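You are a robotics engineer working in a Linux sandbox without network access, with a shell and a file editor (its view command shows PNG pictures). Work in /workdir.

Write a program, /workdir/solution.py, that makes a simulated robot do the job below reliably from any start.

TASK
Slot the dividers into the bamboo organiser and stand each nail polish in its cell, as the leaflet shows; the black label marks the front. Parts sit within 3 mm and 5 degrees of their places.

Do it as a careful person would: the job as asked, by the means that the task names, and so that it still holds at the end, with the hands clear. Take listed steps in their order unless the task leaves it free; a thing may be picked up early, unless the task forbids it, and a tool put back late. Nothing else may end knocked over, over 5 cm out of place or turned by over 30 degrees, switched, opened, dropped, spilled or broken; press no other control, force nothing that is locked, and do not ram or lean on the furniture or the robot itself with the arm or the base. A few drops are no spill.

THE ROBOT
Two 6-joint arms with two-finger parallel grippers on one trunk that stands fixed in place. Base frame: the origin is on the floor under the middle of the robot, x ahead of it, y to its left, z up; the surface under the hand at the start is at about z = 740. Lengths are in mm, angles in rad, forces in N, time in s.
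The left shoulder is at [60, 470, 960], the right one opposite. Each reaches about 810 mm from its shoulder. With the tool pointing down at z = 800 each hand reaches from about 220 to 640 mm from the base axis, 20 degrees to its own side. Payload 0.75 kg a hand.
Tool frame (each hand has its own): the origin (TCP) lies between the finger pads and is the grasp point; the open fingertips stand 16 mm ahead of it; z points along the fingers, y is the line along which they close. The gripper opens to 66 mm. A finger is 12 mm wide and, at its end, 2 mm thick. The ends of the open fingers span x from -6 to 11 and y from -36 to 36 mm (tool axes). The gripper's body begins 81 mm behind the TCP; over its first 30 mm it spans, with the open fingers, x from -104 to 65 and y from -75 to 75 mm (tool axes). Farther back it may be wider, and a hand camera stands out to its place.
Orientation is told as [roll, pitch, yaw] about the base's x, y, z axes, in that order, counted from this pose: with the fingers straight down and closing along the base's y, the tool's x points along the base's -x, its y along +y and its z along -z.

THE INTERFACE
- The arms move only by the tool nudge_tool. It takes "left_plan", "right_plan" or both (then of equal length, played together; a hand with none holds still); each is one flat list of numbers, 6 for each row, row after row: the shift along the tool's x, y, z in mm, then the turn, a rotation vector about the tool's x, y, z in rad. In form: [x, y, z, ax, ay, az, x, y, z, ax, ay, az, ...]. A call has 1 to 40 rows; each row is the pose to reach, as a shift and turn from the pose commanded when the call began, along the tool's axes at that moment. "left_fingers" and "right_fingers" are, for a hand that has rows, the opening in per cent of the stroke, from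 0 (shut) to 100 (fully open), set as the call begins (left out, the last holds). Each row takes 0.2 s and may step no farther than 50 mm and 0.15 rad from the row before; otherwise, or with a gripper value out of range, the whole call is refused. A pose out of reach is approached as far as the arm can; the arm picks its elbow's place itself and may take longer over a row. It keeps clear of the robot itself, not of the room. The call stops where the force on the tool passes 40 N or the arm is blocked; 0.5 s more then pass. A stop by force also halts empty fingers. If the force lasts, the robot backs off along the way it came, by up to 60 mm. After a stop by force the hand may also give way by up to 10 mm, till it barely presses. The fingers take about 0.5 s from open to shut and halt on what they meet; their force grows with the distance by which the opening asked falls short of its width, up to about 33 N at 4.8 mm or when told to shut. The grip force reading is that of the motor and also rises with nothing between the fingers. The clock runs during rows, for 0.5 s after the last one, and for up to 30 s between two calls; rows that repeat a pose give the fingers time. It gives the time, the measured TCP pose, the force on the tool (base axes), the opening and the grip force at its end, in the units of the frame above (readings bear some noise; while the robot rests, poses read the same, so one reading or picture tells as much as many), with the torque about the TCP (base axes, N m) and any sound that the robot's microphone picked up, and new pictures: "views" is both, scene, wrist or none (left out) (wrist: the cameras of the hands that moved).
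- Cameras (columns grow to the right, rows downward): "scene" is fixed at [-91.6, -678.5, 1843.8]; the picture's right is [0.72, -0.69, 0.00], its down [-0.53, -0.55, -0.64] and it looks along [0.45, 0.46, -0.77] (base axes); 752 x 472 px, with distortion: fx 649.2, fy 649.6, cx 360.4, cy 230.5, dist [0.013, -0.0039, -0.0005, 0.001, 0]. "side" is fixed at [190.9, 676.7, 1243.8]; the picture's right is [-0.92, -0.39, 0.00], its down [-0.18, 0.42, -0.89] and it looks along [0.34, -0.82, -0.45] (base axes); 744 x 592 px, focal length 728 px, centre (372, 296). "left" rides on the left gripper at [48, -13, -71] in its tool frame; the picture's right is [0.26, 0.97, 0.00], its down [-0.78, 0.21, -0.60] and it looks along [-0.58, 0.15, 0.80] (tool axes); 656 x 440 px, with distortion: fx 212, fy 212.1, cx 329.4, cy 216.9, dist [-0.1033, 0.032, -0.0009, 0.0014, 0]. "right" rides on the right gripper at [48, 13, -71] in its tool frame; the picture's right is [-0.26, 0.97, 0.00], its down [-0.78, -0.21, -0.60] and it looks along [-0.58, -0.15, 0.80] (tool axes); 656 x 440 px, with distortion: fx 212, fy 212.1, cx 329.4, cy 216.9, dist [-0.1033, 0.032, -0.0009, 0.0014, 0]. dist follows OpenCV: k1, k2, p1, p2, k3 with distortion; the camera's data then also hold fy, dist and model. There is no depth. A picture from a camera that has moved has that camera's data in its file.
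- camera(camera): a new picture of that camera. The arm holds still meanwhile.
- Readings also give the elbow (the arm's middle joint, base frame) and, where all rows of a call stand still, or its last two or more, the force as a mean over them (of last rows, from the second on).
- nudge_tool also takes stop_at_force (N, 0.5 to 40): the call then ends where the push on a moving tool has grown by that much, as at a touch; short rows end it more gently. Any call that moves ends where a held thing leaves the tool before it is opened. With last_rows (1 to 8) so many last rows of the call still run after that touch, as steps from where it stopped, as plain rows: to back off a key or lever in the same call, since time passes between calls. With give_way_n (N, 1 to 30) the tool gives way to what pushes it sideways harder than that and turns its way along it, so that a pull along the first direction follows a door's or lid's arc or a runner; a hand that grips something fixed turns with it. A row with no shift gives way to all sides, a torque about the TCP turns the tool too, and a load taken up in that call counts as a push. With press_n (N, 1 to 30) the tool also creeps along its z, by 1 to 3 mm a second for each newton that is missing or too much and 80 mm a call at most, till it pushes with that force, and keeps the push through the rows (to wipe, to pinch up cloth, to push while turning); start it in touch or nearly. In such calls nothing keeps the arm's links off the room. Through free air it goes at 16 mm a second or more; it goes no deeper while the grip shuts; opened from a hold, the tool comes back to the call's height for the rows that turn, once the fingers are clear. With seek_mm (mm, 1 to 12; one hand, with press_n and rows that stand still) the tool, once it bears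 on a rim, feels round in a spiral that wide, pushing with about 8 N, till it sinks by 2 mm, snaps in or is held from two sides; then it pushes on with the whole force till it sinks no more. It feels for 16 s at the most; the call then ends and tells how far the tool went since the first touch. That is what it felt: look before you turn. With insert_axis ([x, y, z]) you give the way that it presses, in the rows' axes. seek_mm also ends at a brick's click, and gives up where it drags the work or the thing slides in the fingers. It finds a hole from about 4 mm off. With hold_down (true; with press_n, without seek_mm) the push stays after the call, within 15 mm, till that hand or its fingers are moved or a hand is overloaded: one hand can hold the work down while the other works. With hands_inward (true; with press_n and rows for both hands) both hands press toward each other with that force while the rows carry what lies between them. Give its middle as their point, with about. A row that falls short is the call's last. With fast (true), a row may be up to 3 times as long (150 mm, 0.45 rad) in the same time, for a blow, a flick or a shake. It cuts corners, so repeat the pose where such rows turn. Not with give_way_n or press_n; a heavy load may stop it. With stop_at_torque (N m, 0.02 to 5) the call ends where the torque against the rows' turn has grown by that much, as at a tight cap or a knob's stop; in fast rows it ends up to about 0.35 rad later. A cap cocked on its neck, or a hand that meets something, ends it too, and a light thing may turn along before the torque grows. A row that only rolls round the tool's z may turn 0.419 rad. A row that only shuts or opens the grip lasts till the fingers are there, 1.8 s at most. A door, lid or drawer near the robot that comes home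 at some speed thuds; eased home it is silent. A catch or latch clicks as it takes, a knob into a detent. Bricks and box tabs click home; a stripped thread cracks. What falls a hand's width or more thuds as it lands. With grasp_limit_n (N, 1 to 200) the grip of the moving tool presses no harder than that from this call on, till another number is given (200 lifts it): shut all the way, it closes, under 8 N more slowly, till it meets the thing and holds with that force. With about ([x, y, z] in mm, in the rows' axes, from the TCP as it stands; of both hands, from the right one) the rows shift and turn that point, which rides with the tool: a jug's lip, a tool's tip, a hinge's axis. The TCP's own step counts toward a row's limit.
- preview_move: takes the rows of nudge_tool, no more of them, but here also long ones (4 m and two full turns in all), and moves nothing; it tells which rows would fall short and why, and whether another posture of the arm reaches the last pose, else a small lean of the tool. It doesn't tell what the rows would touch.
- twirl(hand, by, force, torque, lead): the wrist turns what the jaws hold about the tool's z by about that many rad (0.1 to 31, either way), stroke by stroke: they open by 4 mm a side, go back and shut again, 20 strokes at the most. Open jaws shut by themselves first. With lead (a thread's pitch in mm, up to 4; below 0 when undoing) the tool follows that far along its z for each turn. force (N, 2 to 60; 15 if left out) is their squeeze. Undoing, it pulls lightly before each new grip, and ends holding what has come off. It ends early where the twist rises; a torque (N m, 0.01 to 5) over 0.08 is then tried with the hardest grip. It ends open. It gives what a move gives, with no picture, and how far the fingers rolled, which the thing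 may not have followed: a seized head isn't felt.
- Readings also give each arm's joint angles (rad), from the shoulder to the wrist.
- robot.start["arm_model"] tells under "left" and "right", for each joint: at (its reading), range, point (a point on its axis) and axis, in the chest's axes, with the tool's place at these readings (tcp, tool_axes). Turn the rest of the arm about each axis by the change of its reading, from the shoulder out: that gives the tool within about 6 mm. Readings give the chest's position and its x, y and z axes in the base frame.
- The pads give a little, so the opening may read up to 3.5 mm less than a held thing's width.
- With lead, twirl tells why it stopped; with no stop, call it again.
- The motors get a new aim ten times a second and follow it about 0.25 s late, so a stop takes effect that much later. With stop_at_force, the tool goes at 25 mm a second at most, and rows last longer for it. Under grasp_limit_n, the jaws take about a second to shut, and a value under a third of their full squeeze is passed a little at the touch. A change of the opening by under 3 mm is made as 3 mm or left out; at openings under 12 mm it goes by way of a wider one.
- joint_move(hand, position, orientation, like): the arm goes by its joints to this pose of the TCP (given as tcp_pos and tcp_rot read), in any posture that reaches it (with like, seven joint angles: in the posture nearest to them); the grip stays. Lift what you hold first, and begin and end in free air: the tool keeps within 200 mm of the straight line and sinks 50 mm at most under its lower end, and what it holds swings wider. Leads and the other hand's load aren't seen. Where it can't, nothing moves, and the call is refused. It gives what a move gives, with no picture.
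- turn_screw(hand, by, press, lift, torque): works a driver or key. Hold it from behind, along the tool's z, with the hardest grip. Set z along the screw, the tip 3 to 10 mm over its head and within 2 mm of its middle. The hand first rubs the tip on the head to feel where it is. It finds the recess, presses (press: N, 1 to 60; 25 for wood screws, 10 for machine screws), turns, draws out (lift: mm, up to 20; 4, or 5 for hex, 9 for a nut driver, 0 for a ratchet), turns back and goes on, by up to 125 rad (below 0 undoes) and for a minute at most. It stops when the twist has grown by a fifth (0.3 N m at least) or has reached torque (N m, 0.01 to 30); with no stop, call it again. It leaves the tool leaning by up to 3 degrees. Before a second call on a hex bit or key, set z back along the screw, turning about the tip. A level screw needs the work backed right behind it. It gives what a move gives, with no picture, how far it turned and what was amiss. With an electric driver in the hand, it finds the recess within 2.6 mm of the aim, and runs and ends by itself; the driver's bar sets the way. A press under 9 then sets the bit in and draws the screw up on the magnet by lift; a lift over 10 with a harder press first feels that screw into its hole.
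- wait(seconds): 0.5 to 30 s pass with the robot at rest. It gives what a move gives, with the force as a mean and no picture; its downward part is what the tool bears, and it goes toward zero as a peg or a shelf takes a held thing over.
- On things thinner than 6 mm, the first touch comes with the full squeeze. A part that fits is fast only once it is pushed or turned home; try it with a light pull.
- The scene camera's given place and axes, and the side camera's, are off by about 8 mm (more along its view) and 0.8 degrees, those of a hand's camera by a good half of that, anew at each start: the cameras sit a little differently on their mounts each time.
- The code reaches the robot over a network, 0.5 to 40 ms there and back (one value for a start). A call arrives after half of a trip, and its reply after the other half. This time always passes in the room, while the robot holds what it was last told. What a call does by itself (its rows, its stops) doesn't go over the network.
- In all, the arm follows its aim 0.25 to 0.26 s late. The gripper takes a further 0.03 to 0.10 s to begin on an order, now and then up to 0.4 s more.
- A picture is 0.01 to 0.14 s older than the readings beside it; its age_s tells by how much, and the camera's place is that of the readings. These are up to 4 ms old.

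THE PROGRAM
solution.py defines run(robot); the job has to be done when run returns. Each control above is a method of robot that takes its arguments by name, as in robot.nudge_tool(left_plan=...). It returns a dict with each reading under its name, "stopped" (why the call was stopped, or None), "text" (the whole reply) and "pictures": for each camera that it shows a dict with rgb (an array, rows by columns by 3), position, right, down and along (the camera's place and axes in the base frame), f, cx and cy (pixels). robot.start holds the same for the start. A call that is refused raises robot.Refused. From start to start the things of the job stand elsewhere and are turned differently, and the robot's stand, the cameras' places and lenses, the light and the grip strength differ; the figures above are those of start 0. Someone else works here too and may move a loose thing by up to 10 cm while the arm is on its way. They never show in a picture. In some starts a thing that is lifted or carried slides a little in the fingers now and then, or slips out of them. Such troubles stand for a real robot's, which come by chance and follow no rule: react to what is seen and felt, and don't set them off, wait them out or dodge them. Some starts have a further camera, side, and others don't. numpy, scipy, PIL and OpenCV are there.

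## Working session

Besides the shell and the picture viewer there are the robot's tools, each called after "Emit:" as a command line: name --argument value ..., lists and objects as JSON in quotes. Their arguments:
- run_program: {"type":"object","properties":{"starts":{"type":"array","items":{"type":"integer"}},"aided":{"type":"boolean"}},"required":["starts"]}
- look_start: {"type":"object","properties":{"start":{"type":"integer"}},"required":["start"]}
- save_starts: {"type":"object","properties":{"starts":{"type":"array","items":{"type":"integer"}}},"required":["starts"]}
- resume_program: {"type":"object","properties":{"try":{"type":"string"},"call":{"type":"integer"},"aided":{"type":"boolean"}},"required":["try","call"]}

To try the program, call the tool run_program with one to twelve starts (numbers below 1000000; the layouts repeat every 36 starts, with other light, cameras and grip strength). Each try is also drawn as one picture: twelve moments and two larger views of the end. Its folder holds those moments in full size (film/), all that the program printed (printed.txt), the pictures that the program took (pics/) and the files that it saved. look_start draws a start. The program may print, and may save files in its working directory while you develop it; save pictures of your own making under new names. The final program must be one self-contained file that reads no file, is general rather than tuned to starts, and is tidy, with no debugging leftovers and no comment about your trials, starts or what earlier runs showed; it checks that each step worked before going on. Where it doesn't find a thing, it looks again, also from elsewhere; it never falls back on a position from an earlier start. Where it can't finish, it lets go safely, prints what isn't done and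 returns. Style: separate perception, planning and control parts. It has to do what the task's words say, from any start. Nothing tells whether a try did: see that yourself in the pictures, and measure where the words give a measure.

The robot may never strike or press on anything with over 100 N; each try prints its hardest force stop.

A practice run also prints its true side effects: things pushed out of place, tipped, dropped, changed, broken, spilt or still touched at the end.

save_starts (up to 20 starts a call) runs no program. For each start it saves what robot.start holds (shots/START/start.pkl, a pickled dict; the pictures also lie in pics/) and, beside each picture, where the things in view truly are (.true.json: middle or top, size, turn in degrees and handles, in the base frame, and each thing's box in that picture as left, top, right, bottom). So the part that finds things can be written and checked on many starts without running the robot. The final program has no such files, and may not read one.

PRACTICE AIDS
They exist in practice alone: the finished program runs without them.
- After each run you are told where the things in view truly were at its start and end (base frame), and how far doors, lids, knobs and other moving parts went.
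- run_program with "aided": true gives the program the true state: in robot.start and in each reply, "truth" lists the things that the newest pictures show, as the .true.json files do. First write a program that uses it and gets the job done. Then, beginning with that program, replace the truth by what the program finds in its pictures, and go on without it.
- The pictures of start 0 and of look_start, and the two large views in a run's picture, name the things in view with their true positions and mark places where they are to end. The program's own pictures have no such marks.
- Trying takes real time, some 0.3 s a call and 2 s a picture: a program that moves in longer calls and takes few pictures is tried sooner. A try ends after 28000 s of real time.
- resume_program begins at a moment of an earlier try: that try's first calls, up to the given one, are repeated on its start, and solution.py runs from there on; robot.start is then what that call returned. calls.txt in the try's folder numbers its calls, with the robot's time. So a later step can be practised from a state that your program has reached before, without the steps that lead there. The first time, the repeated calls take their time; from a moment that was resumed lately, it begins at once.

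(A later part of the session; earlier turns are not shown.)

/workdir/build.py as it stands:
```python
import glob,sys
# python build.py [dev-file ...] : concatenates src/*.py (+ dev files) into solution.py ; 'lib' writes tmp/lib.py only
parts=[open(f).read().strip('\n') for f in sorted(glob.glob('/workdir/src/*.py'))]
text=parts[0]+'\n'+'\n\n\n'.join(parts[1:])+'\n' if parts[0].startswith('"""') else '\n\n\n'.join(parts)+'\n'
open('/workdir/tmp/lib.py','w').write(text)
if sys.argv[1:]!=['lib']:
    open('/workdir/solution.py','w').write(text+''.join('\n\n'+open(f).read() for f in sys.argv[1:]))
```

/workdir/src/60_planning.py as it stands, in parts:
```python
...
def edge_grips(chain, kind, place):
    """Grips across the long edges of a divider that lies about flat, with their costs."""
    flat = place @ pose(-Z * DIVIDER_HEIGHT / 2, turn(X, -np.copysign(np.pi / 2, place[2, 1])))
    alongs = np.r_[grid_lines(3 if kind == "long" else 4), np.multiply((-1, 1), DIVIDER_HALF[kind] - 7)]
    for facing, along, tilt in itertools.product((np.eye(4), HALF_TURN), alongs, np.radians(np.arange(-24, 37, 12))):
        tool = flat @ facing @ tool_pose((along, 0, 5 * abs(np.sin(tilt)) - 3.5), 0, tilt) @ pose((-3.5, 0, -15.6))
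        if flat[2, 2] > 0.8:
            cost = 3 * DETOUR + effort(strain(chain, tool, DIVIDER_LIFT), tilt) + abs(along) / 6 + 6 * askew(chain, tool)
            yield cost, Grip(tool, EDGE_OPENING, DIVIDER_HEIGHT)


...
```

```bash
cd /workdir && cat src/80_worker*
```

```text
# --------------------------------------------------------------------------------------------------
# Control, part 2: looking for things, reaching for them, taking them and setting them down.
# The left hand handles the dividers and the right hand the bottles; the free hand's camera watches.
# --------------------------------------------------------------------------------------------------

SAFE_HEIGHT = TABLE + 130
HELD_DIVIDER, HELD_BOTTLE = spread((1.5, 0.3, 1.2), (0.7, 0.7, 0.3)), spread((2, 2, 1.5), (1.5, 1.5, 0))


def hand_for(name):
    return "right" if name in CELLS else "left"


def other_hand(side):
    return "right" if side == "left" else "left"


class Worker:
    def __init__(self, robot):
        self.scene = Scene(robot.start)
        self.body = Body(robot, self.scene)
        self.tray, self.failed_grips = None, []

    # Looking

    def observe(self, cameras, names):
        """Takes a picture with each camera and refines the named things; gives those that were seen."""
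        views = self.body.look(cameras)
        return {name for view in views for name in names if self.scene.track(view, name)}

    def go_to_lookout(self, lookout):
        free = [side for side in SIDES if not self.scene.held(side)]
        self.travel({side: lookout_pose(side, *lookout) for side in free}, dict.fromkeys(free, FULL_OPENING))

    def search(self, names):
        """Looks from one lookout after another until each of the named things has been seen twice at one place."""
        scene, sightings = self.scene, dict.fromkeys(names, 0)
        for lookout in LOOKOUTS + LOW_LOOKOUTS:
            self.go_to_lookout(lookout)
            for side, view in zip(SIDES, self.body.look(SIDES)):
                for name in names:
                    if sightings[name] and scene.track(view, name):
                        sightings[name] += 1
                    elif sightings[name] < 2 and (name == "organiser" or side == hand_for(name)) and scene.find(view, name):
                        sightings[name] = 1
            if min(sightings.values()) >= 2:
                return
        raise Trouble("not found: " + ", ".join(title(name) for name in names if sightings[name] < 2))

    def tour(self, side, stations):
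        """Yields a picture from each pose of one hand, while the other keeps out of the way."""
        for tool in stations:
            self.travel({side: tool, other_hand(side): lookout_pose(other_hand(side), *LOOKOUTS[-1])}, {side: FULL_OPENING})
            view, = self.body.look([side])
            self.scene.locate([view], "organiser")
            self.scene.track(view, "rack")
            yield view

    def seek(self, name):
        """Looks for a lost part, round where it was last and then from afar, until three pictures agree on its pose."""
        scene, side, suspected, sightings = self.scene, hand_for(name), None, 0
        for holder in ("organiser", "rack"):
            scene.loosen(holder, level_spread(4, 1))
        point = last = np.r_[apply(scene.pose(name), middle_of(name))[:2], TABLE + 25]
        for afar in (False, False, True, False):
            stations = [] if afar else viewpoints(scene.chains[side], point)
            views = []
            for view in self.tour(side, stations if len(stations) > 1 else [lookout_pose(side, *lookout) for lookout in LOOKOUTS]):
                seen = sightings > 0 and scene.track(view, name)
                if seen is False:
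                    scene.lose(name)
                    sightings, seen = 0, scene.find(view, name, suspected)
                sightings += bool(seen)
                if sightings == 3:
                    return
                views.append(view)
            suspected = scene.suspect(views, name, last)
            point = point if suspected is None else apply(suspected, middle_of(name))
        scene.lose(name)
        raise Trouble(f"{title(name)} is not to be found")

    def expect(self, cameras, name):
        """Makes sure where a thing is, and first what carries it. Its neighbours are brought up to date on the way."""
        scene, views = self.scene, self.body.look(cameras)
        holder = scene.parent(name) if name in PARTS else name
        if holder != "table" and scene.locate(views, holder) is False:
            self.search([holder])
        elif name in PARTS and scene.locate(views, name) is False:
            raise Trouble(f"{title(name)} is not where it was")
        elif name in CELLS:
            for other in scene.others(name):
                if other in CELLS and distance(scene.pose(other), scene.pose(name), 0) < 120:
                    scene.locate(views, other)

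    def see_held(self, side, views, shift, degrees):
        """Sees how a part lies in the fingers, in which it may have slid and pivoted by about so much."""
        scene, name = self.scene, self.scene.held(side)
        for size in ((shift, degrees), (10, 10), (10, 25)):
            scene.loosen(name, pivot_spread(scene.pose(f"{side} fingers", name), *size))
            if scene.locate(views, name):
                return
        raise Trouble(f"{title(name)} is not seen in the fingers")

    def watch(self, side, shift, degrees):
        """Looks from both hands at the organiser and at what this hand holds."""
        scene, before = self.scene, self.scene.pose("organiser")
        scene.loosen("organiser", level_spread(1.0, 0.3))
        views = self.body.look([other_hand(side), side])
        if not scene.locate(views, "organiser"):
            self.search(["organiser"])
        elif distance(before, scene.pose("organiser")) < 20:
            return self.see_held(side, views, shift, degrees)
        raise Trouble("the organiser has been moved")

    def watcher(self, side, point, line=None):
        """The goal of the free hand for watching this one at work at a point."""
        other = other_hand(side)
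        tool = watching_pose(self.scene.chains[other], point, line)
        return {other: lookout_pose(other, *LOOKOUTS[-1]) if tool is None else tool}

    def outlines(self, but=None):
        """What is covered of the table, the organiser aside."""
        loose = [name for name in self.scene.others(but) if name in PARTS and self.scene.parent(name) == "table"]
        return [self.tray] + [self.scene.outline(name) for name in ["rack"] + loose]

    # Moving

    def raised(self, side, place, rise):
        """The pose lifted, and leant away from the shoulder by as little as keeps it within reach."""
        chain, goal = self.scene.chains[side], shifted(place, Z * rise)
        axis = turn(Z, heading(chain, goal[:3, 3])) @ -Y
        leant = (pose(goal[:3, 3], turn(axis, angle) @ goal[:3, :3]) for angle in np.radians(np.arange(0, 40)))
        return next((place for place in leant if chain.overreach(place) < 0), goal)

    def lift(self, sides, rise, **options):
        self.body.move({side: self.raised(side, self.body.tool(side), rise) for side in sides}, **options)

    def safe_height(self, side, goal, clear):
        """The tool's height at which what it holds stays this far over the table as it turns on its way to a goal."""
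        scene, name = self.scene, self.scene.held(side)
        if not name:
            return SAFE_HEIGHT
        points = apply(scene.pose(name, f"{side} tool"), scene.shapes[name].surface())
        return TABLE + clear - min((points @ tool[2, :3]).min() for tool in scene.chains[side].line(self.body.tool(side), goal, 60))

    def travel(self, goals, openings=None, clear=FLOOR + BOTTLE_LIFT):
        """Takes hands to poses by way of a safe height."""
        routes = {}
        for side, goal in goals.items():
            start, height = self.body.tool(side), self.safe_height(side, goal, clear)
            far = np.linalg.norm(gap(start, goal)[[0, 1, 3, 4, 5]] * (1, 1, 100, 100, 100)) > 15
            routes[side] = [self.raised(side, place, height - place[2, 3]) for place in (start, goal)
                            if far and place[2, 3] < height - 3] + [goal]
        self.body.move(routes, openings=openings)

    def reach_for(self, name, plan, watcher):
        """Brings open fingers down round a thing, following it if it is moved. The plan gives each hand's grip."""
        scene, body = self.scene, self.body
        for _ in range(4):
            before, grips = scene.pose(name), plan()
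            self.travel({**watcher, **{side: self.raised(side, backed(grip.tool, 65), 0) for side, grip in grips.items()}},
                        {**dict.fromkeys(watcher, FULL_OPENING), **{side: grip.opening for side, grip in grips.items()}})
            for heights in ((28,), (10, 0)):
                self.expect(list(grips), name)
                goals = {side: scene.pose(name) @ inverse(before) @ grip.tool for side, grip in grips.items()}
                if distance(before, scene.pose(name)) > 15 or any(distance(body.tool(side), goals[side]) > 150 for side in goals):
                    break
                body.descend(goals, heights)
            else:
                return grips
        raise Trouble(f"{title(name)} does not stay where it is seen")

    def close_on(self, name, grips):
        """Shuts the fingers and makes sure that they hold something as wide as was planned."""
        for side, grip in grips.items():
            if grip.rise:
                self.lift([side], grip.rise, step=5, free=False)
        self.body.fingers(dict.fromkeys(grips, 0))
        if not all(max(grip.width - 6, 1.5) < self.scene.opening[side] < grip.width + 3 for side, grip in grips.items()):
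            raise Trouble(f"{title(name)} is not in the fingers")

    def take(self, name):
        """Takes hold of a part. If that fails, the part has to be looked for anew."""
        scene, side = self.scene, hand_for(name)

        def plan():
            grip = plan_grip(scene, scene.chains[side], name, self.failed_grips)
            if grip is None:
                raise Trouble(f"{title(name)} is out of reach")
            return {side: grip}

        goal = scene.pose("organiser") @ PARTS[name]
        points = [np.r_[place[:2, 3], TABLE + RIM + 15] for place in (goal, scene.pose(name))]
        nearest = min(points, key=lambda point: abs(point[1] - scene.chains[other_hand(side)].shoulder[1]))
        try:
            self.close_on(name, self.reach_for(name, plan, self.watcher(side, nearest, goal[:3, 0] if name in SLOTS else None)))
        except Trouble:
            scene.lose(name)
            self.failed_grips += [self.body.tool(side)] * self.body.shut[side]
            raise
        scene.pinch(side, name, HELD_BOTTLE if name in CELLS else HELD_DIVIDER)

    def set_down(self, side):
        """Sets the held part down where it can be taken better."""
        scene, body, name = self.scene, self.body, self.scene.held(side)
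        for _ in range(3):
            rest = plan_rest(scene, side, self.outlines(name) + [scene.outline("organiser")])
            if rest is None:
                raise Trouble(f"there is no place to set {title(name)} down")
            tool, point = rest @ scene.pose(f"{side} tool", name), apply(rest, middle_of(name))
            self.travel({side: self.raised(side, tool, 45), **self.watcher(side, point + Z * 40, None if name in CELLS else rest[:3, 0])})
            views = body.look([other_hand(side), side])
            for holder in ("organiser", "rack"):
                scene.locate(views, holder)
            self.see_held(side, views, 6, 5)
            if distance(tool, rest @ scene.pose(f"{side} tool", name)) < 25:
                break
        tool = rest @ scene.pose(f"{side} tool", name)
        body.move({side: shifted(tool, Z * 12)}, step=10)
        body.move({side: shifted(tool, Z * -3)}, step=4, free=False)
        scene.place(name, scene.support(name, rest), rest, spread(4, (1.5, 1.5, 0 if name in CELLS else 1.5)))
        self.let_go(side, scene.opening[side] + 16)

    def let_go(self, side, opening, rise=75):
        self.body.fingers({side: opening})
        self.body.move({side: self.raised(side, backed(self.body.tool(side), rise), 0)}, step=15)

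    def recover(self):
        """Lets go of whatever is not carried, and lifts both hands clear."""
        body, scene = self.body, self.scene
        shut = [side for side in SIDES if body.shut[side] and not scene.held(side)]
        if shut:
            body.fingers({side: scene.opening[side] + 14 for side in shut})
        for side, arm in body.arms.items():
            rise = SAFE_HEIGHT - arm.tool[2, 3]
            if rise > 15 and arm.solve(self.raised(side, arm.tool, rise)) is not None:
                self.lift([side], rise, step=15, free=False)
            if arm.flipped or arm.tool[2, 3] < SAFE_HEIGHT - 30:
                body.draw_back(side)
        for side, arm in body.arms.items():
            if arm.flipped or not arm.in_step:
                body.get_in_step(side)
```

```bash
cd /workdir && cat src/90_job*
```

```text
# --------------------------------------------------------------------------------------------------
# Control, part 3: the job, step by step. A step starts from what the scene holds, checks its result
# and raises Trouble if that is amiss; the hands are then made safe and the step is tried again.
# --------------------------------------------------------------------------------------------------

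TRIES, TRIES_PER_HOLD = 12, 4
INSET, SLOPE = 3.0, 16.0
TOLERANCE = 2.8


class Job(Worker):
    def __init__(self, robot):
        super().__init__(robot)
        self.home, self.undone, self.pushed, self.tries_with_hold = None, list(PARTS), set(), 0

    # The organiser

    def survey(self):
        """Finds all things, and by its label the organiser's front."""
        scene = self.scene
        self.search(["organiser", "rack", *CELLS])
        feet = np.array([scene.pose(colour)[:2, 3] for colour in CELLS])
        self.tray = rectangle(pose((*(feet.max(0) + feet.min(0)) / 2, 0)), np.ptp(feet, axis=0) / 2 + 41)
        for lookout in LOOKOUTS[2:]:
            self.go_to_lookout(lookout)
            votes = sum(scene.label_side(view) for view in self.body.look(SIDES) if scene.locate([view], "organiser"))
            if votes < 0:
                scene.place("organiser", "table", scene.pose("organiser") @ HALF_TURN, level_spread(5, 2))
            if votes:
                return
        raise Trouble("the organiser's label is not seen")

    def slide_map(self):
        return SlideMap(self.scene.chains, self.scene.pose("organiser"), self.outlines())

    def slide(self, goal):
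        """Takes the organiser by its side walls and slides it over the table."""
        body, scene = self.body, self.scene

        def route():
            path = self.slide_map().path(goal)
            holds, count = plan_wall_grips(scene.chains, path)
            if count < 2:
                raise Trouble("there is no free way for the organiser")
            return path[:count], {side: Grip(scene.pose("organiser") @ hold, WALL_OPENING, WALL + RIB) for side, hold in holds.items()}

        for _ in range(4):
            if distance(scene.pose("organiser"), goal) < 10:
                return
            grips = self.reach_for("organiser", lambda: route()[1], {})
            path = route()[0]
            self.close_on("organiser", grips)
            holds = {side: scene.pose(f"{side} tool", "organiser") for side in SIDES}
            places = [blend(a, b, part) for a, b in zip([scene.pose("organiser"), *path[1:]], path[1:]) for part in (0.5, 1)]
            try:
                body.follow({side: [place @ holds[side] for place in places] for side in SIDES}, free=False, rest=2)
            finally:
                moved = blend(*[body.tool(side) @ inverse(holds[side]) for side in SIDES], 0.5)
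                scene.place("organiser", "table", flat_pose(*moved[:2, 3], path[0][2, 3], yaw_of(moved)), level_spread(5, 2))
            body.fingers(dict.fromkeys(SIDES, WALL_OPENING))
            self.lift(SIDES, 70)
            self.expect(SIDES, "organiser")
        raise Trouble("the organiser does not slide to where it is wanted")

    def prepare(self, stages):
        """Slides the organiser to where the first of these stages can be done, unless it stands well."""
        if stage_efforts(self.scene.chains, self.scene.pose("organiser"), stages[0]).max() > MOST_EFFORT:
            goal = self.slide_map().workplace(stages)
            if goal is None:
                raise Trouble("there is no place for the organiser within reach")
            self.slide(goal)

    def hold(self, name, stages):
        """Has a part in hand. A hold with which too many tries have failed is given up."""
        if self.scene.held(hand_for(name)) != name:
            self.prepare(stages)
            self.take(name)
            self.tries_with_hold = 0
        self.tries_with_hold += 1
        if self.tries_with_hold > TRIES_PER_HOLD:
            self.take_anew(name)

    def take_anew(self, name):
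        self.set_down(hand_for(name))
        raise Trouble(f"{title(name)} cannot be brought to its place as it is held")

    # Dividers. Their slot is given in the organiser's frame, with its x pointing away from the shoulder.

    def misfit(self, name, slot):
        """A divider's two bottom corners in its slot's frame: how far along it, sideways and over the rim they are."""
        ends = np.outer((-1, 1), X * DIVIDER_HALF[DIVIDER_KINDS[name]])
        place = nearest_half_turn(self.scene.pose(name, "organiser"), slot)
        return (apply(inverse(slot) @ place, ends - Z * DIVIDER_HEIGHT) - ends).T

    def is_in_grooves(self, name):
        along, aside, above = self.misfit(name, SLOTS[name])
        return self.scene.is_upright(name) and np.abs(along).max() < 10 and np.abs(aside).max() < 4 and above.max() < -5

    def entry(self, name, slot, inset, near, far):
        """The tool's pose that holds the divider at its slot: so far from the near wall, its ends this high."""
        return self.scene.pose("organiser") @ slot @ entry_pose(DIVIDER_KINDS[name], inset, near, far) @ self.scene.pose("left tool", name)

    def hover(self, name, slot):
        """Brings the held divider over its slot, near end low, and sees how it lies in the fingers."""
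        scene, place = self.scene, self.scene.pose("organiser") @ slot
        for _ in range(4):
            tools = np.array([self.entry(name, slot, *spot) for spot in ((INSET, 0, SLOPE), (0, -DIVIDER_HEIGHT, -DIVIDER_HEIGHT))])
            if not serves(DIVIDER_KINDS[name], scene.pose("left tool", name)) or strain(scene.chains["left"], tools, 0).max() > 0:
                self.take_anew(name)
            above = self.entry(name, slot, INSET, 24, 24 + SLOPE)
            self.travel({"left": self.raised("left", above, 10), **self.watcher("left", place[:3, 3] + Z * 15, place[:3, 0])},
                        clear=RIM + 35)
            self.body.move({"left": self.raised("left", above, 0)}, step=8)
            self.watch("left", 6, 4)
            if (np.abs(self.misfit(name, slot) - [(INSET, INSET), (0, 0), (24, 24 + SLOPE)]).max() < 8
                    and serves(DIVIDER_KINDS[name], scene.pose("left tool", name))):
                return
        raise Trouble(f"{title(name)} does not come over its slot")

    def feel_in(self, name, start, end, way, swing, swings, offset=0.0):
        """Moves the held divider while swinging one of its ends from side to side, so that this finds its groove."""
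        arm, corner = self.body.arms["left"], X * way * DIVIDER_HALF[DIVIDER_KINDS[name]] - Z * DIVIDER_HEIGHT
        held, goals = self.scene.pose(name, "left tool"), []
        for part in np.linspace(0, 1, 6 * swings + 1)[1:]:
            tool = blend(start, end, part)
            point, anchor = apply(tool @ held, [corner, corner * (-1, 1, 1)])
            goals.append(arm.swung(tool, anchor, point, way * offset + swing * np.sin(swings * np.pi * part)))
        self.body.follow({"left": goals}, free=False)

    def enter_near_groove(self, name, slot):
        """Sets the near end into its groove and draws it against the wall."""
        for height in (12, 4):
            tool = self.entry(name, slot, INSET, height, height + SLOPE)
            corner = apply(tool @ self.scene.pose(name, "left tool"), (-DIVIDER_HALF[DIVIDER_KINDS[name]], 0, -DIVIDER_HEIGHT))
            tool = self.body.arms["left"].eased(tool, corner)
            self.body.move({"left": tool}, step=6)
        inside, along = shifted(tool, -12 * Z), (self.scene.pose("organiser") @ slot)[:3, 0]
        self.feel_in(name, tool, inside, -1, 3.0, 3)
        self.feel_in(name, inside, shifted(inside, -4 * Z - (INSET + 2.5) * along), -1, 1.5, 2)
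        self.watch("left", 0.7, 3)
        if self.misfit(name, slot)[2, 0] > -3:
            raise Trouble(f"{title(name)} does not find its first groove")

    def enter_far_groove(self, name, slot):
        """Lowers the far end, the near one staying against the wall, and goes on lower while it is not seen to be in."""
        near, far = np.minimum(self.misfit(name, slot)[2], (-7, 4))
        start = self.entry(name, slot, -1.5, near, far)
        self.body.move({"left": start}, step=5, free=False)
        for depth in (10, 14, 18):
            end = self.entry(name, slot, -4, min(near, 3 - depth), min(far - 6, -depth))
            self.feel_in(name, start, end, 1, 3.0, 5, -self.misfit(name, slot)[1, 1])
            self.watch("left", 0.7, 3)
            start, (near, far) = self.body.tool("left"), self.misfit(name, slot)[2]
            if max(near, far) < -2.5:
                return
            if not -22 < near < -3:
                break
        raise Trouble(f"{title(name)} does not find its second groove")

    def push_home(self, name, slot):
        """Levels the divider in its grooves and pushes it down, the harder the more it sticks; then lets go."""
        body, scene = self.body, self.scene
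        depth, floor = min(self.misfit(name, slot)[2].min(), -12), -DIVIDER_HEIGHT
        body.move({"left": [self.entry(name, slot, -1, z, z) for z in (depth, floor - 4)]}, step=6, free=False)
        for beyond in (12, 22):
            if self.misfit(name, slot)[2].mean() > floor + 1:
                body.move({"left": self.raised("left", self.entry(name, slot, -1, floor, floor), -beyond)}, step=6, free=False)
        between_walls = shifted(scene.pose(name, "organiser"), -self.misfit(name, slot)[0].mean() * slot[:3, 0])
        scene.put(name, "organiser", between_walls, spread((0.6, 0.4, 3), (0.3, 1.5, 0.2)))
        scene.loosen("organiser", level_spread(1.5, 0.5))
        self.let_go("left", DIVIDER_OPENING)

    def fit_divider(self, name):
        """Puts a divider in. One that sticks in its grooves is pushed once more, and after that drawn out again."""
        scene = self.scene
        if name in scene.lost:
            self.seek(name)
        started = not scene.held("left") and self.is_in_grooves(name)
        if started and self.check(name):
            return
        self.hold(name, ["long", "short", "bottles"][DIVIDER_KINDS[name] == "short":])
        slot = inverse(scene.pose("organiser")) @ facing_away(scene.chains["left"], scene.pose("organiser") @ SLOTS[name])
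        if started and name not in self.pushed:
            self.pushed.add(name)
        else:
            self.pushed.discard(name)
            if self.body.tool("left")[2, 3] < TABLE + RIM + 40:
                self.lift(["left"], DIVIDER_LIFT, step=15)
            self.hover(name, slot)
            self.enter_near_groove(name, slot)
            self.enter_far_groove(name, slot)
        self.push_home(name, slot)
        if not self.check(name):
            raise Trouble(f"{title(name)} does not go all the way down")

    # Bottles

    def put_bottle(self, colour):
        """Lowers the held bottle into the middle of its cell and lets go."""
        body, scene = self.body, self.scene
        turned = plan_turn(scene, scene.chains["right"], colour)
        if turned is None:
            self.take_anew(colour)

        def tool_at(height):
            return scene.pose("organiser") @ CELLS[colour] @ pose(Z * height) @ turned @ scene.pose("right tool", colour)

        watcher = self.watcher("right", apply(scene.pose("organiser") @ CELLS[colour], Z * (RIM + 9)))
        self.travel({"right": tool_at(RIM + 22), **watcher})
        body.move({"right": tool_at(RIM + 12)}, step=10)
        self.watch("right", 5, 3)
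        if distance(body.tool("right"), tool_at(RIM + 12), 60) > 12:
            raise Trouble(f"{title(colour)} is not over its cell")
        for heights in ((RIM - 3, 22, 11, 2.5), (16, 9, 2.5), (16, 9, 2.5)):
            body.descend({"right": tool_at(0)}, heights, scene.pose(colour, "right tool")[:3, 3])
            foot = scene.pose(colour, "organiser")[:2, 3]
            if np.linalg.norm(foot - CELLS[colour][:2, 3]) < 1.1:
                break
        scene.put(colour, "organiser", flat_pose(*foot, FLOOR, yaw_of(turned)), spread((2, 2, 0.3), (0.5, 0.5, 0)))
        self.let_go("right", BOTTLE_RELEASE)

    def stand_bottle(self, colour):
        if colour in self.scene.lost:
            self.seek(colour)
        if not self.scene.held("right") and self.error(colour) < 10 and self.check(colour):
            return
        self.hold(colour, ["bottles"])
        self.put_bottle(colour)
        if not self.check(colour):
            raise Trouble(f"{title(colour)} is not in the middle of its cell")

    # Checks

    def error(self, name):
        """How far a part is from its place. For a divider in its grooves that is how high it still stands."""
        if name in CELLS:
            return distance(self.scene.pose(name, "organiser"), CELLS[name], 0) if self.scene.is_upright(name) else np.inf
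        return self.misfit(name, SLOTS[name])[2].max() + DIVIDER_HEIGHT if self.is_in_grooves(name) else np.inf

    def check(self, name):
        """Whether both hands' cameras see a part well within the tolerance of its place."""
        if name not in self.observe([other_hand(hand_for(name)), hand_for(name)], ["organiser", name]):
            self.scene.lose(name)
            raise Trouble(f"{title(name)} is not seen at its place")
        good = self.error(name) < (2.0 if name in CELLS else 2.5)
        if good and name in SLOTS:
            self.scene.put(name, "organiser", SLOTS[name], spread((0.3, 0.2, 0.1), 0.1))
        return good

    def inspect(self, names):
        """Looks at the organiser from three sides; gives those of the parts that are not seen at their places."""
        scene, side, seen = self.scene, hand_for(names[0]), set()
        for name in names:
            scene.loosen(name, spread((2, 2, 0), 0) if name in CELLS else spread((0, 0, 1.5), (0, 0.5, 0)))
        for view in self.tour(side, viewpoints(scene.chains[side], apply(scene.pose("organiser"), Z * RIM))):
            seen |= {name for name in names if scene.track(view, name)}
        amiss = [name for name in names if name not in seen or self.error(name) > TOLERANCE]
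        for name in names:
            if name in SLOTS and name not in amiss:
                scene.put(name, "organiser", SLOTS[name], spread((0.3, 0.2, 0.1), 0.1))
        return amiss

    # The whole job

    def attempt(self, step, *arguments, tries=TRIES):
        for count in range(1, tries + 1):
            try:
                self.recover()
                return step(*arguments)
            except Trouble:
                if count == tries:
                    raise

    def slide_home(self):
        try:
            self.attempt(self.slide, self.home, tries=4)
        except Trouble as trouble:
            print("The organiser is not back where it stood:", trouble)

    def put_all(self, step, names, last=False):
        """Puts parts in, after the last ones slides the organiser home, and mends what an inspection then shows."""
        amiss = names
        for _ in range(3):
            for name in amiss:
                self.attempt(step, name)
                self.undone.remove(name)
            if last:
                self.slide_home()
            amiss = self.attempt(self.inspect, names)
            self.undone += amiss
            if not amiss:
                return
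        raise Trouble("not all parts stay in their places")

    def do(self):
        self.attempt(self.survey, tries=3)
        self.home = self.scene.pose("organiser")
        self.put_all(self.fit_divider, list(SLOTS))
        self.put_all(self.stand_bottle, list(CELLS), last=True)

    def withdraw(self):
        """Sets down what is still held, puts an unfinished organiser back if its way is known, and takes both hands away."""
        for side in SIDES:
            if self.scene.held(side):
                self.set_down(side)
        if self.undone and self.home is not None and not self.scene.lost:
            self.slide_home()
        self.go_to_lookout(LOOKOUTS[-1])


def run(robot):
    job = Job(robot)
    try:
        job.do()
    except Trouble as trouble:
        print(f"Stopped: {trouble}. Not in place:", ", ".join(map(title, job.undone)) or "nothing that is known")
    try:
        job.attempt(job.withdraw, tries=3)
    except Trouble as trouble:
        print("The hands could not be taken clear:", trouble)
```

```bash
cd /workdir && cat tmp/t42.py && cat tmp/show.sh && ls runs
```

```text
from fake import *
z=np.zeros((6,6))
for s in map(int,sys.argv[1:]):
    job,sc=fake(s); ch=sc.chains
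    for name in SLOTS:
        stages=['long','short','bottles'][DIVIDER_KINDS[name]=='short':]
        if stage_efforts(ch,sc.pose('organiser'),stages[0]).max()>MOST_EFFORT:
            M=job.slide_map(); p=M.path(M.workplace(stages)); sc.place('organiser','table',p[-1],z)
        if name in ('divider 2','divider 6','divider 1','divider 7'):
          for flip in (1,-1):
            t0=time.time(); out='%d %s org(%.0f,%.0f,%.0f) %s'%(s,L[s][0],*sc.pose('organiser')[:2,3],np.degrees(yaw_of(sc.pose('organiser'))),name)
            sc.place(name,'table',flat_pose(340,270,742.5,-0.4)@pose(rotation=turn(X,flip*np.pi/2)),z)
            for k in range(4):
                g=plan_grip(sc,ch['left'],name,[])
                if g is None: out+=' NONE'; break
                fake_hold(sc,'left',name,g); out+=' | w%d o%d c%.0f d%.0f'%(g.width,g.opening,crowding(g,sc.obstacles(name)),-sc.pose('left tool',name)[2,3])
                slot=facing_away(ch['left'],sc.pose('organiser')@SLOTS[name]); h=sc.pose('left tool',name)
                if serves(DIVIDER_KINDS[name],h) and strain(ch['left'],slot@h,0)<0: out+=' OK'; break
                r=plan_rest(sc,'left',job.outlines(name)+[sc.outline('organiser')])
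                if r is None: out+=' NOREST'; break
                out+=' rest'+(' rim %s'%(inverse(sc.pose('organiser'))@r)[:2,3].round() if sc.support(name,r)=='organiser' else ' up' if r[2,2]>.9 else ' flat'); sc.place(name,sc.support(name,r),r,z)
            print(out,'%.0fs'%(time.time()-t0),flush=True)
        sc.put(name,'organiser',PARTS[name],z)
#!/bin/bash
# show.sh run from to [all]
awk -v a=$2 -v b=$3 'match($0,/\[[0-9]+\]/) && RSTART<5 {n=substr($0,RSTART+1,RLENGTH-2)+0} n>=a && n<=b' /workdir/runs/$1/dbg.txt | if [ -n "$4" ]; then cat; else grep -v "^   \[\|is_in_gr\|  error       along\|  push_home"; fi | cut -c1-170
003_start3
004_start0
004_start11
004_start30
004_start4
005_start4
006_start4
007_start4
008_start4
009_start4
010_start4
011_start4
012_start4
013_start4
014_start4
015_start4
016_start1
016_start4
017_start1
018_start1
018_start3
019_start3
020_start2
021_start0
021_start2
021_start26
021_start5
021_start6
022_start36
022_start45
022_start53
022_start62
023_start43
023_start47
023_start49
023_start51
023_start66
024_start47
024_start51
025_start51
026_start51
027_start51
028_start43
028_start62
029_start49
029_start98
030_start14
030_start20
030_start25
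031_start25
031_start31
031_start7
032_start15
032_start8
033_start15
033_start8
```

```bash
cd /workdir && sed -i 's/cost = 3 \* DETOUR + effort(strain(chain, tool, DIVIDER_LIFT), tilt) + abs(along) \/ 6/cost = 4 * DETOUR + effort(strain(chain, tool, DIVIDER_LIFT), tilt) + abs(along) \/ 6/' src/60_planning.py && grep -n "4 \* DETOUR" src/60_planning.py && python build.py lib && cd tmp && timeout 550 python t42.py 2 3 0
```

```text
146:            cost = 4 * DETOUR + effort(strain(chain, tool, DIVIDER_LIFT), tilt) + abs(along) / 6 + 6 * askew(chain, tool)
2 [590.0, 60.0] org(312,-8,-5) divider 2 | w40 o56 c0 d20 rest rim [ -0. 150.] | w5 o38 c0 d17 rest up | w5 o19 c0 d15 OK 2s
2 [590.0, 60.0] org(312,-8,-5) divider 2 | w40 o56 c0 d20 rest rim [ -0. 150.] | w5 o38 c0 d17 rest up | w5 o19 c0 d15 OK 2s
2 [590.0, 60.0] org(312,-8,-5) divider 6 | w40 o56 c0 d20 rest rim [ -0. 150.] | w5 o38 c0 d17 OK 1s
2 [590.0, 60.0] org(312,-8,-5) divider 6 | w40 o56 c0 d20 rest rim [ -0. 150.] | w5 o38 c0 d17 OK 1s
2 [590.0, 60.0] org(312,-8,-5) divider 1 | w40 o56 c0 d20 rest rim [ -0. 150.] | w5 o38 c0 d17 rest up | w5 o19 c0 d15 OK 3s
2 [590.0, 60.0] org(312,-8,-5) divider 1 | w40 o56 c0 d20 rest rim [ -0. 150.] | w5 o38 c0 d17 rest up | w5 o19 c0 d15 OK 3s
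2 [590.0, 60.0] org(312,-8,-5) divider 7 | w40 o56 c0 d20 rest rim [ -0. 150.] | w5 o38 c0 d17 rest up | w5 o19 c0 d15 OK 3s
2 [590.0, 60.0] org(312,-8,-5) divider 7 | w40 o56 c0 d20 rest rim [ -0. 150.] | w5 o38 c0 d17 rest up | w5 o19 c0 d15 OK 3s
3 [np.float64(540.0), np.float64(-40.0)] org(328,-16,-10) divider 2 | w40 o56 c0 d20 rest rim [  0. 150.] | w5 o38 c0 d17 OK 1s
3 [np.float64(540.0), np.float64(-40.0)] org(328,-16,-10) divider 2 | w40 o56 c0 d20 rest rim [  0. 150.] | w5 o38 c0 d17 OK 1s
3 [np.float64(540.0), np.float64(-40.0)] org(328,-16,-10) divider 6 | w40 o56 c0 d20 rest rim [  0. 150.] | w5 o38 c0 d17 OK 1s
3 [np.float64(540.0), np.float64(-40.0)] org(328,-16,-10) divider 6 | w40 o56 c0 d20 rest rim [  0. 150.] | w5 o38 c0 d17 OK 1s
3 [np.float64(540.0), np.float64(-40.0)] org(328,-16,-10) divider 1 | w40 o56 c0 d20 rest rim [  0. 150.] | w5 o38 c0 d17 OK 1s
3 [np.float64(540.0), np.float64(-40.0)] org(328,-16,-10) divider 1 | w40 o56 c0 d20 rest rim [ -0. 150.] | w5 o38 c0 d17 OK 1s
3 [np.float64(540.0), np.float64(-40.0)] org(328,-16,-10) divider 7 | w40 o56 c0 d20 rest rim [  0. 150.] | w5 o38 c0 d17 rest up | w5 o19 c0 d15 OK 2s
3 [np.float64(540.0), np.float64(-40.0)] org(328,-16,-10) divider 7 | w40 o56 c0 d20 rest rim [ -0. 150.] | w5 o38 c0 d17 rest up | w5 o19 c0 d15 OK 2s
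0 [540.0, -140.0] org(328,-72,15) divider 2 | w40 o56 c0 d20 rest rim [  0. 150.] | w40 o56 c0 d20 rest rim [  0. 150.] | w40 o56 c0 d20 rest rim [  0. 150.] | w40 o56 c0 d20 rest rim [  0. 150.] 5s
0 [540.0, -140.0] org(328,-72,15) divider 2 | w40 o56 c0 d20 rest rim [  0. 150.] | w40 o56 c0 d20 rest rim [  0. 150.] | w40 o56 c0 d20 rest rim [  0. 150.] | w40 o56 c0 d20 rest rim [ -0. 150.] 5s
0 [540.0, -140.0] org(328,-72,15) divider 6 | w40 o56 c0 d20 rest rim [  0. 150.] | w40 o56 c0 d20 rest rim [125.  -0.] | w5 o38 c32 d17 rest up | w5 o19 c0 d15 OK 3s
0 [540.0, -140.0] org(328,-72,15) divider 6 | w40 o56 c0 d20 rest rim [  0. 150.] | w40 o56 c0 d20 rest rim [125.   0.] | w5 o38 c32 d17 rest up | w5 o19 c0 d15 OK 3s
0 [540.0, -140.0] org(296,-8,0) divider 1 | w40 o56 c0 d20 rest rim [124.  -0.] | w5 o38 c3 d17 rest up | w5 o19 c0 d15 OK 3s
0 [540.0, -140.0] org(296,-8,0) divider 1 | w40 o56 c0 d20 rest rim [  0. 150.] | w5 o38 c0 d17 rest up | w5 o19 c0 d15 OK 3s
0 [540.0, -140.0] org(296,-8,0) divider 7 | w40 o56 c0 d20 rest rim [124.  -0.] | w5 o38 c0 d17 rest up | w5 o19 c0 d15 OK 3s
0 [540.0, -140.0] org(296,-8,0) divider 7 | w40 o56 c0 d20 rest rim [  0. 150.] | w5 o38 c0 d17 rest up | w5 o19 c0 d15 OK 3s
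```

```bash
cd /workdir && grep -n "4 \* DETOUR" src/60_planning.py && cat > dev/opts.json <<'E'
[{"seek":8,"only":["divider 2"],"drop":{"divider 2":[["base",330,250,800,-20,15,75]]}},
 {"seek":8,"only":["divider 2","divider 4","divider 6","divider 1","divider 3","divider 5"],"drop":{"divider 5":[["organiser",-25,-10,105,-10,10,10]]}}]
E
echo 0 > dev/counter; python build.py dev/hooks.py; grep -n "OPT" runs/02[5-9]*/dbg.txt runs/03*/dbg.txt | cut -c1-260
```

```text
146:            cost = 4 * DETOUR + effort(strain(chain, tool, DIVIDER_LIFT), tilt) + abs(along) / 6 + 6 * askew(chain, tool)
runs/025_start51/dbg.txt:272:    if names: return _pa(self,step,names,home if 'only' not in _OPT else None)
runs/025_start51/dbg.txt:283:    if _S[name]>_OPT.get(name,99): raise SystemError('dev stop')
runs/028_start43/dbg.txt:1:OPT {'seek': 12, 'drop': {'divider 1': [['rack', 0, -92, 95, 0, 10, 15]], 'divider 5': [['organiser', -25, -10, 105, -10, 10, 10]], 'orange': [['organiser', 10, -30, 135, 40, 20, 15]], 'pink': [['organiser', -40, -70, 130, 40, 20, 0]
runs/028_start62/dbg.txt:1:OPT {'seek': 12, 'drop': {'divider 4': [['rack', 0, 3, 80, 0, 10, 0]], 'divider 3': [['base', 380, 200, 880, -20, 10, 0]], 'yellow': [['base', 500, -250, 860, 10, 20, 10]], 'green': [['organiser', 20, -60, 160, 40, 20, 0]]}}
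runs/029_start49/dbg.txt:1:OPT {'seek': 14, 'drop': {'divider 5': [['organiser', -25, -10, 105, -10, 10, 10]], 'orange': [['organiser', 10, -30, 135, 40, 20, 15]], 'pink': [['organiser', -40, -70, 130, 40, 20, 0]]}}
runs/029_start98/dbg.txt:1:OPT {'seek': 14, 'drop': {'divider 3': [['base', 380, 200, 880, -20, 10, 0]], 'yellow': [['base', 500, -370, 880, 10, 20, 10]], 'green': [['organiser', 20, -60, 160, 90, 20, 0]]}}
runs/030_start14/dbg.txt:1:OPT {'slide': 0, 'survey': 1}
runs/030_start14/dbg.txt:23:    if names: return _pa(self,step,names,last and 'only' not in _OPT)
runs/030_start14/dbg.txt:40:    if _S[name]>_OPT.get(name,99): raise SystemError('dev stop')
runs/030_start20/dbg.txt:1:OPT {'slide': 0, 'survey': 1}
runs/030_start20/dbg.txt:25:    if names: return _pa(self,step,names,last and 'only' not in _OPT)
runs/030_start20/dbg.txt:42:    if _S[name]>_OPT.get(name,99): raise SystemError('dev stop')
runs/030_start25/dbg.txt:1:OPT {'slide': 0, 'survey': 1}
runs/030_start25/dbg.txt:35:    if names: return _pa(self,step,names,last and 'only' not in _OPT)
runs/030_start25/dbg.txt:52:    if _S[name]>_OPT.get(name,99): raise SystemError('dev stop')
runs/031_start25/dbg.txt:1:OPT {'seek': 16, 'drop': {'orange': [['organiser', 10, -30, 135, 40, 20, 15]], 'pink': [['organiser', -40, -70, 130, 40, 20, 0]], 'yellow': [['base', 500, -370, 880, 10, 20, 10]], 'green': [['organiser', 20, -60, 160, 90, 20, 0]]}}
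runs/031_start31/dbg.txt:1:OPT {'seek': 10}
runs/031_start7/dbg.txt:1:OPT {'seek': 10}
runs/032_start15/dbg.txt:1:OPT {'seek': 16, 'drop': {'divider 5': [['organiser', -25, -10, 105, -10, 10, 10]], 'orange': [['organiser', 10, -30, 135, 40, 20, 15]], 'pink': [['organiser', -40, -70, 130, 40, 20, 0]], 'yellow': [['base', 500, -370, 880, 10, 20, 1
runs/032_start15/dbg.txt:300:    if names: return _pa(self,step,names,last and 'only' not in _OPT)
runs/032_start8/dbg.txt:1:OPT {'seek': 16, 'drop': {'divider 5': [['organiser', -25, -10, 105, -10, 10, 10]], 'orange': [['organiser', 10, -30, 135, 40, 20, 15]], 'pink': [['organiser', -40, -70, 130, 40, 20, 0]], 'yellow': [['base', 500, -370, 880, 10, 20, 10
runs/032_start8/dbg.txt:235:    if names: return _pa(self,step,names,last and 'only' not in _OPT)
runs/033_start15/dbg.txt:1:OPT {'seek': 16, 'drop': {'divider 5': [['organiser', -25, -10, 105, -10, 10, 10]], 'orange': [['organiser', 10, -30, 135, 40, 20, 15]], 'pink': [['organiser', -40, -70, 130, 40, 20, 0]], 'yellow': [['base', 500, -370, 880, 10, 20, 1
runs/033_start8/dbg.txt:1:OPT {'seek': 16, 'drop': {'divider 5': [['organiser', -25, -10, 105, -10, 10, 10]], 'orange': [['organiser', 10, -30, 135, 40, 20, 15]], 'pink': [['organiser', -40, -70, 130, 40, 20, 0]], 'yellow': [['base', 500, -370, 880, 10, 20, 10
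```

```bash
cd /workdir && cat > dev/opts.json <<'E'
{"seek":8,"only":["divider 2"],"drop":{"divider 2":[["base",330,280,850,-20,15,35]]}}
E
grep -n "grip divider 3\|grip divider 5\|rest " runs/029_start98/dbg.txt runs/033_start8/dbg.txt runs/033_start15/dbg.txt | cut -c1-230
```

```text
runs/029_start98/dbg.txt:178:      rest [315. 290. 780.] z-axis [ 0.01 -0.    1.  ] x-axis [-0.25 -0.97  0.  ]
runs/029_start98/dbg.txt:310:      grip divider 3 [553. 122. 788.] z-axis [-0.  0.  1.] x-axis [1.   0.03 0.  ] open 19 width 5 crowd 0 held [-18.  -0. -10.] tilt 30
runs/029_start98/dbg.txt:326:      grip divider 3 [362. 163. 753.] z-axis [-0.33 -0.94 -0.01] x-axis [-0.94  0.33 -0.08] open 56 width 40 crowd 0 held [-29. -12. -20.] tilt -94
runs/029_start98/dbg.txt:331:      rest [261. 120. 743.] z-axis [-0.97  0.24  0.  ] x-axis [ 0.24  0.97 -0.  ]
runs/029_start98/dbg.txt:341:      grip divider 3 [261. 120. 743.] z-axis [-0.97  0.24  0.  ] x-axis [ 0.24  0.97 -0.  ] open 56 width 40 crowd 0 held [-29. -12. -20.] tilt -80
runs/029_start98/dbg.txt:346:      rest [261. 120. 743.] z-axis [-0.97  0.24  0.  ] x-axis [ 0.24  0.97 -0.  ]
runs/029_start98/dbg.txt:356:      grip divider 3 [261. 120. 743.] z-axis [-0.97  0.24  0.  ] x-axis [ 0.24  0.97 -0.  ] open 56 width 40 crowd 0 held [-29. -12. -20.] tilt -80
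runs/029_start98/dbg.txt:361:      rest [261. 120. 743.] z-axis [-0.97  0.24  0.  ] x-axis [ 0.24  0.97 -0.01]
runs/029_start98/dbg.txt:371:      grip divider 3 [261. 120. 743.] z-axis [-0.97  0.24  0.  ] x-axis [ 0.24  0.97 -0.01] open 56 width 40 crowd 0 held [-29. -12. -20.] tilt -85
runs/029_start98/dbg.txt:376:      rest [261. 120. 743.] z-axis [-0.97  0.24  0.  ] x-axis [ 0.24  0.97 -0.01]
runs/029_start98/dbg.txt:386:      grip divider 3 [261. 120. 743.] z-axis [-0.97  0.24  0.  ] x-axis [ 0.24  0.97 -0.01] open 56 width 40 crowd 0 held [-29. -12. -20.] tilt -95
runs/029_start98/dbg.txt:391:      rest [261. 120. 743.] z-axis [-0.97  0.24  0.  ] x-axis [ 0.24  0.97 -0.  ]
runs/029_start98/dbg.txt:401:      grip divider 3 [261. 120. 743.] z-axis [-0.97  0.24  0.  ] x-axis [ 0.24  0.97 -0.  ] open 56 width 40 crowd 0 held [-29. -12. -20.] tilt -104
runs/029_start98/dbg.txt:406:      rest [261. 120. 743.] z-axis [-0.97  0.24  0.  ] x-axis [ 0.24  0.97 -0.  ]
runs/029_start98/dbg.txt:416:      grip divider 3 [261. 120. 743.] z-axis [-0.97  0.24  0.  ] x-axis [ 0.24  0.97 -0.  ] open 56 width 40 crowd 0 held [-29. -12. -20.] tilt -119
runs/029_start98/dbg.txt:421:      rest [261. 120. 743.] z-axis [-0.97  0.24  0.  ] x-axis [ 0.24  0.97 -0.  ]
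runs/029_start98/dbg.txt:431:      grip divider 3 [261. 120. 743.] z-axis [-0.97  0.24  0.  ] x-axis [ 0.24  0.97 -0.  ] open 56 width 40 crowd 0 held [-29. -12. -20.] tilt -127
runs/029_start98/dbg.txt:436:      rest [261. 120. 743.] z-axis [-0.97  0.24  0.  ] x-axis [0.24 0.97 0.01]
runs/029_start98/dbg.txt:446:      grip divider 3 [261. 120. 743.] z-axis [-0.97  0.24  0.  ] x-axis [0.24 0.97 0.01] open 56 width 40 crowd 0 held [-29. -12. -20.] tilt -136
runs/029_start98/dbg.txt:451:      rest [261. 120. 743.] z-axis [-0.97  0.24  0.  ] x-axis [ 0.24  0.97 -0.01]
runs/029_start98/dbg.txt:461:      grip divider 3 [261. 120. 743.] z-axis [-0.97  0.24  0.  ] x-axis [ 0.24  0.97 -0.01] open 56 width 40 crowd 0 held [-29. -12. -20.] tilt -141
runs/029_start98/dbg.txt:466:      rest [261. 120. 743.] z-axis [-0.97  0.24  0.  ] x-axis [0.24 0.97 0.  ]
runs/029_start98/dbg.txt:476:      grip divider 3 [261. 120. 743.] z-axis [-0.97  0.24  0.  ] x-axis [0.24 0.97 0.  ] open 56 width 40 crowd 0 held [-29. -12. -20.] tilt -146
runs/029_start98/dbg.txt:481:      rest [261. 120. 743.] z-axis [-0.97  0.24  0.  ] x-axis [0.24 0.97 0.  ]
runs/033_start8/dbg.txt:157:      grip divider 3 [558. 240. 784.] z-axis [0. 0. 1.] x-axis [ 1.   -0.01 -0.  ] open 19 width 5 crowd 0 held [-22.  -0. -15.] tilt 10
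runs/033_start8/dbg.txt:190:      grip divider 5 [558. 306. 784.] z-axis [0. 0. 1.] x-axis [ 1.   -0.01 -0.  ] open 19 width 5 crowd 0 held [-22.  -0. -15.] tilt 10
runs/033_start8/dbg.txt:206:      grip divider 5 [313. -60. 793.] z-axis [-0.38 -0.92  0.08] x-axis [-0.92  0.38 -0.  ] open 59 width 5 crowd 62 held [ 15. -14. -13.] tilt 46
runs/033_start8/dbg.txt:208:      grip divider 5 [312. -61. 788.] z-axis [-0.38 -0.92  0.01] x-axis [-0.92  0.38  0.  ] open 56 width 40 crowd 9 held [ 22. -12. -20.] tilt -85
runs/033_start8/dbg.txt:213:      rest [349.  84. 788.] z-axis [ 0.18  0.98 -0.  ] x-axis [ 0.98 -0.18 -0.  ]
runs/033_start8/dbg.txt:223:      grip divider 5 [349.  84. 788.] z-axis [ 0.18  0.98 -0.  ] x-axis [ 0.98 -0.18 -0.  ] open 63 width 5 crowd 36 held [-25. -13. -17.] tilt 0
runs/033_start8/dbg.txt:237:      grip divider 5 [345.  68. 788.] z-axis [ 0.09  1.   -0.03] x-axis [-1.    0.09 -0.  ] open 64 width 5 crowd 28 held [-26.  17. -14.] tilt 0
runs/033_start8/dbg.txt:251:      grip divider 5 [336.   0. 792.] z-axis [-0.18 -0.98  0.07] x-axis [-0.98  0.18 -0.01] open 60 width 5 crowd 88 held [ 20. -18.  -9.] tilt 34
runs/033_start8/dbg.txt:253:      grip divider 5 [341.  38. 791.] z-axis [0.18 0.98 0.05] x-axis [-0.98  0.18  0.01] open 61 width 5 crowd 45 held [ 25.  12. -17.] tilt 0
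runs/033_start8/dbg.txt:255:      grip divider 5 [337.  -0. 789.] z-axis [-0.18 -0.98 -0.  ] x-axis [-0.98  0.18  0.  ] open 63 width 5 crowd 75 held [ 20. -20. -10.] tilt 30
runs/033_start8/dbg.txt:257:      grip divider 5 [342.  39. 791.] z-axis [0.18 0.98 0.06] x-axis [-0.98  0.18  0.01] open 60 width 5 crowd 44 held [ 25.  12. -17.] tilt 0
runs/033_start8/dbg.txt:271:      grip divider 5 [339.   9. 787.] z-axis [ 0.17  0.98 -0.06] x-axis [-0.99  0.17 -0.01] open 65 width 5 crowd 24 held [ 26.  17. -14.] tilt 0
runs/033_start8/dbg.txt:285:      grip divider 5 [336.  -6. 788.] z-axis [ 0.14  0.99 -0.04] x-axis [-0.99  0.14 -0.01] open 65 width 5 crowd 23 held [ 26.  17. -14.] tilt 0
runs/033_start8/dbg.txt:306:      grip divider 5 [381. -44. 788.] z-axis [ 0.76  0.65 -0.02] x-axis [-0.65  0.76 -0.  ] open 64 width 5 crowd 50 held [ 23.  17. -14.] tilt 10
runs/033_start8/dbg.txt:327:      grip divider 5 [373. -58. 788.] z-axis [ 0.76  0.65 -0.  ] x-axis [-0.65  0.76 -0.  ] open 63 width 5 crowd 37 held [ 23.  16. -14.] tilt 10
runs/033_start15/dbg.txt:184:      grip divider 3 [609. 280. 784.] z-axis [ 0. -0.  1.] x-axis [ 1. -0. -0.] open 19 width 5 crowd 0 held [-22.   0. -15.] tilt 10
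runs/033_start15/dbg.txt:217:      grip divider 5 [609. 346. 784.] z-axis [ 0. -0.  1.] x-axis [ 1. -0. -0.] open 19 width 5 crowd 0 held [-22.   0. -15.] tilt 10
runs/033_start15/dbg.txt:233:      grip divider 5 [314. -62. 789.] z-axis [-0.41 -0.91  0.05] x-axis [-0.91  0.41 -0.01] open 56 width 40 crowd 6 held [ 22. -12. -20.] tilt 103
runs/033_start15/dbg.txt:238:      rest [348.  80. 788.] z-axis [ 0.17  0.99 -0.01] x-axis [ 0.99 -0.17 -0.  ]
runs/033_start15/dbg.txt:248:      grip divider 5 [348.  80. 788.] z-axis [ 0.17  0.99 -0.01] x-axis [ 0.99 -0.17 -0.  ] open 63 width 5 crowd 37 held [-25. -13. -17.] tilt -0
runs/033_start15/dbg.txt:262:      grip divider 5 [348.  65. 788.] z-axis [ 0.15  0.99 -0.03] x-axis [-0.99  0.15  0.  ] open 64 width 5 crowd 25 held [ 25.  17. -14.] tilt -0
runs/033_start15/dbg.txt:417:      rest [ 388. -372.  757.] z-axis [ 0.83 -0.56  0.  ] x-axis [0.56 0.83 0.05]
```

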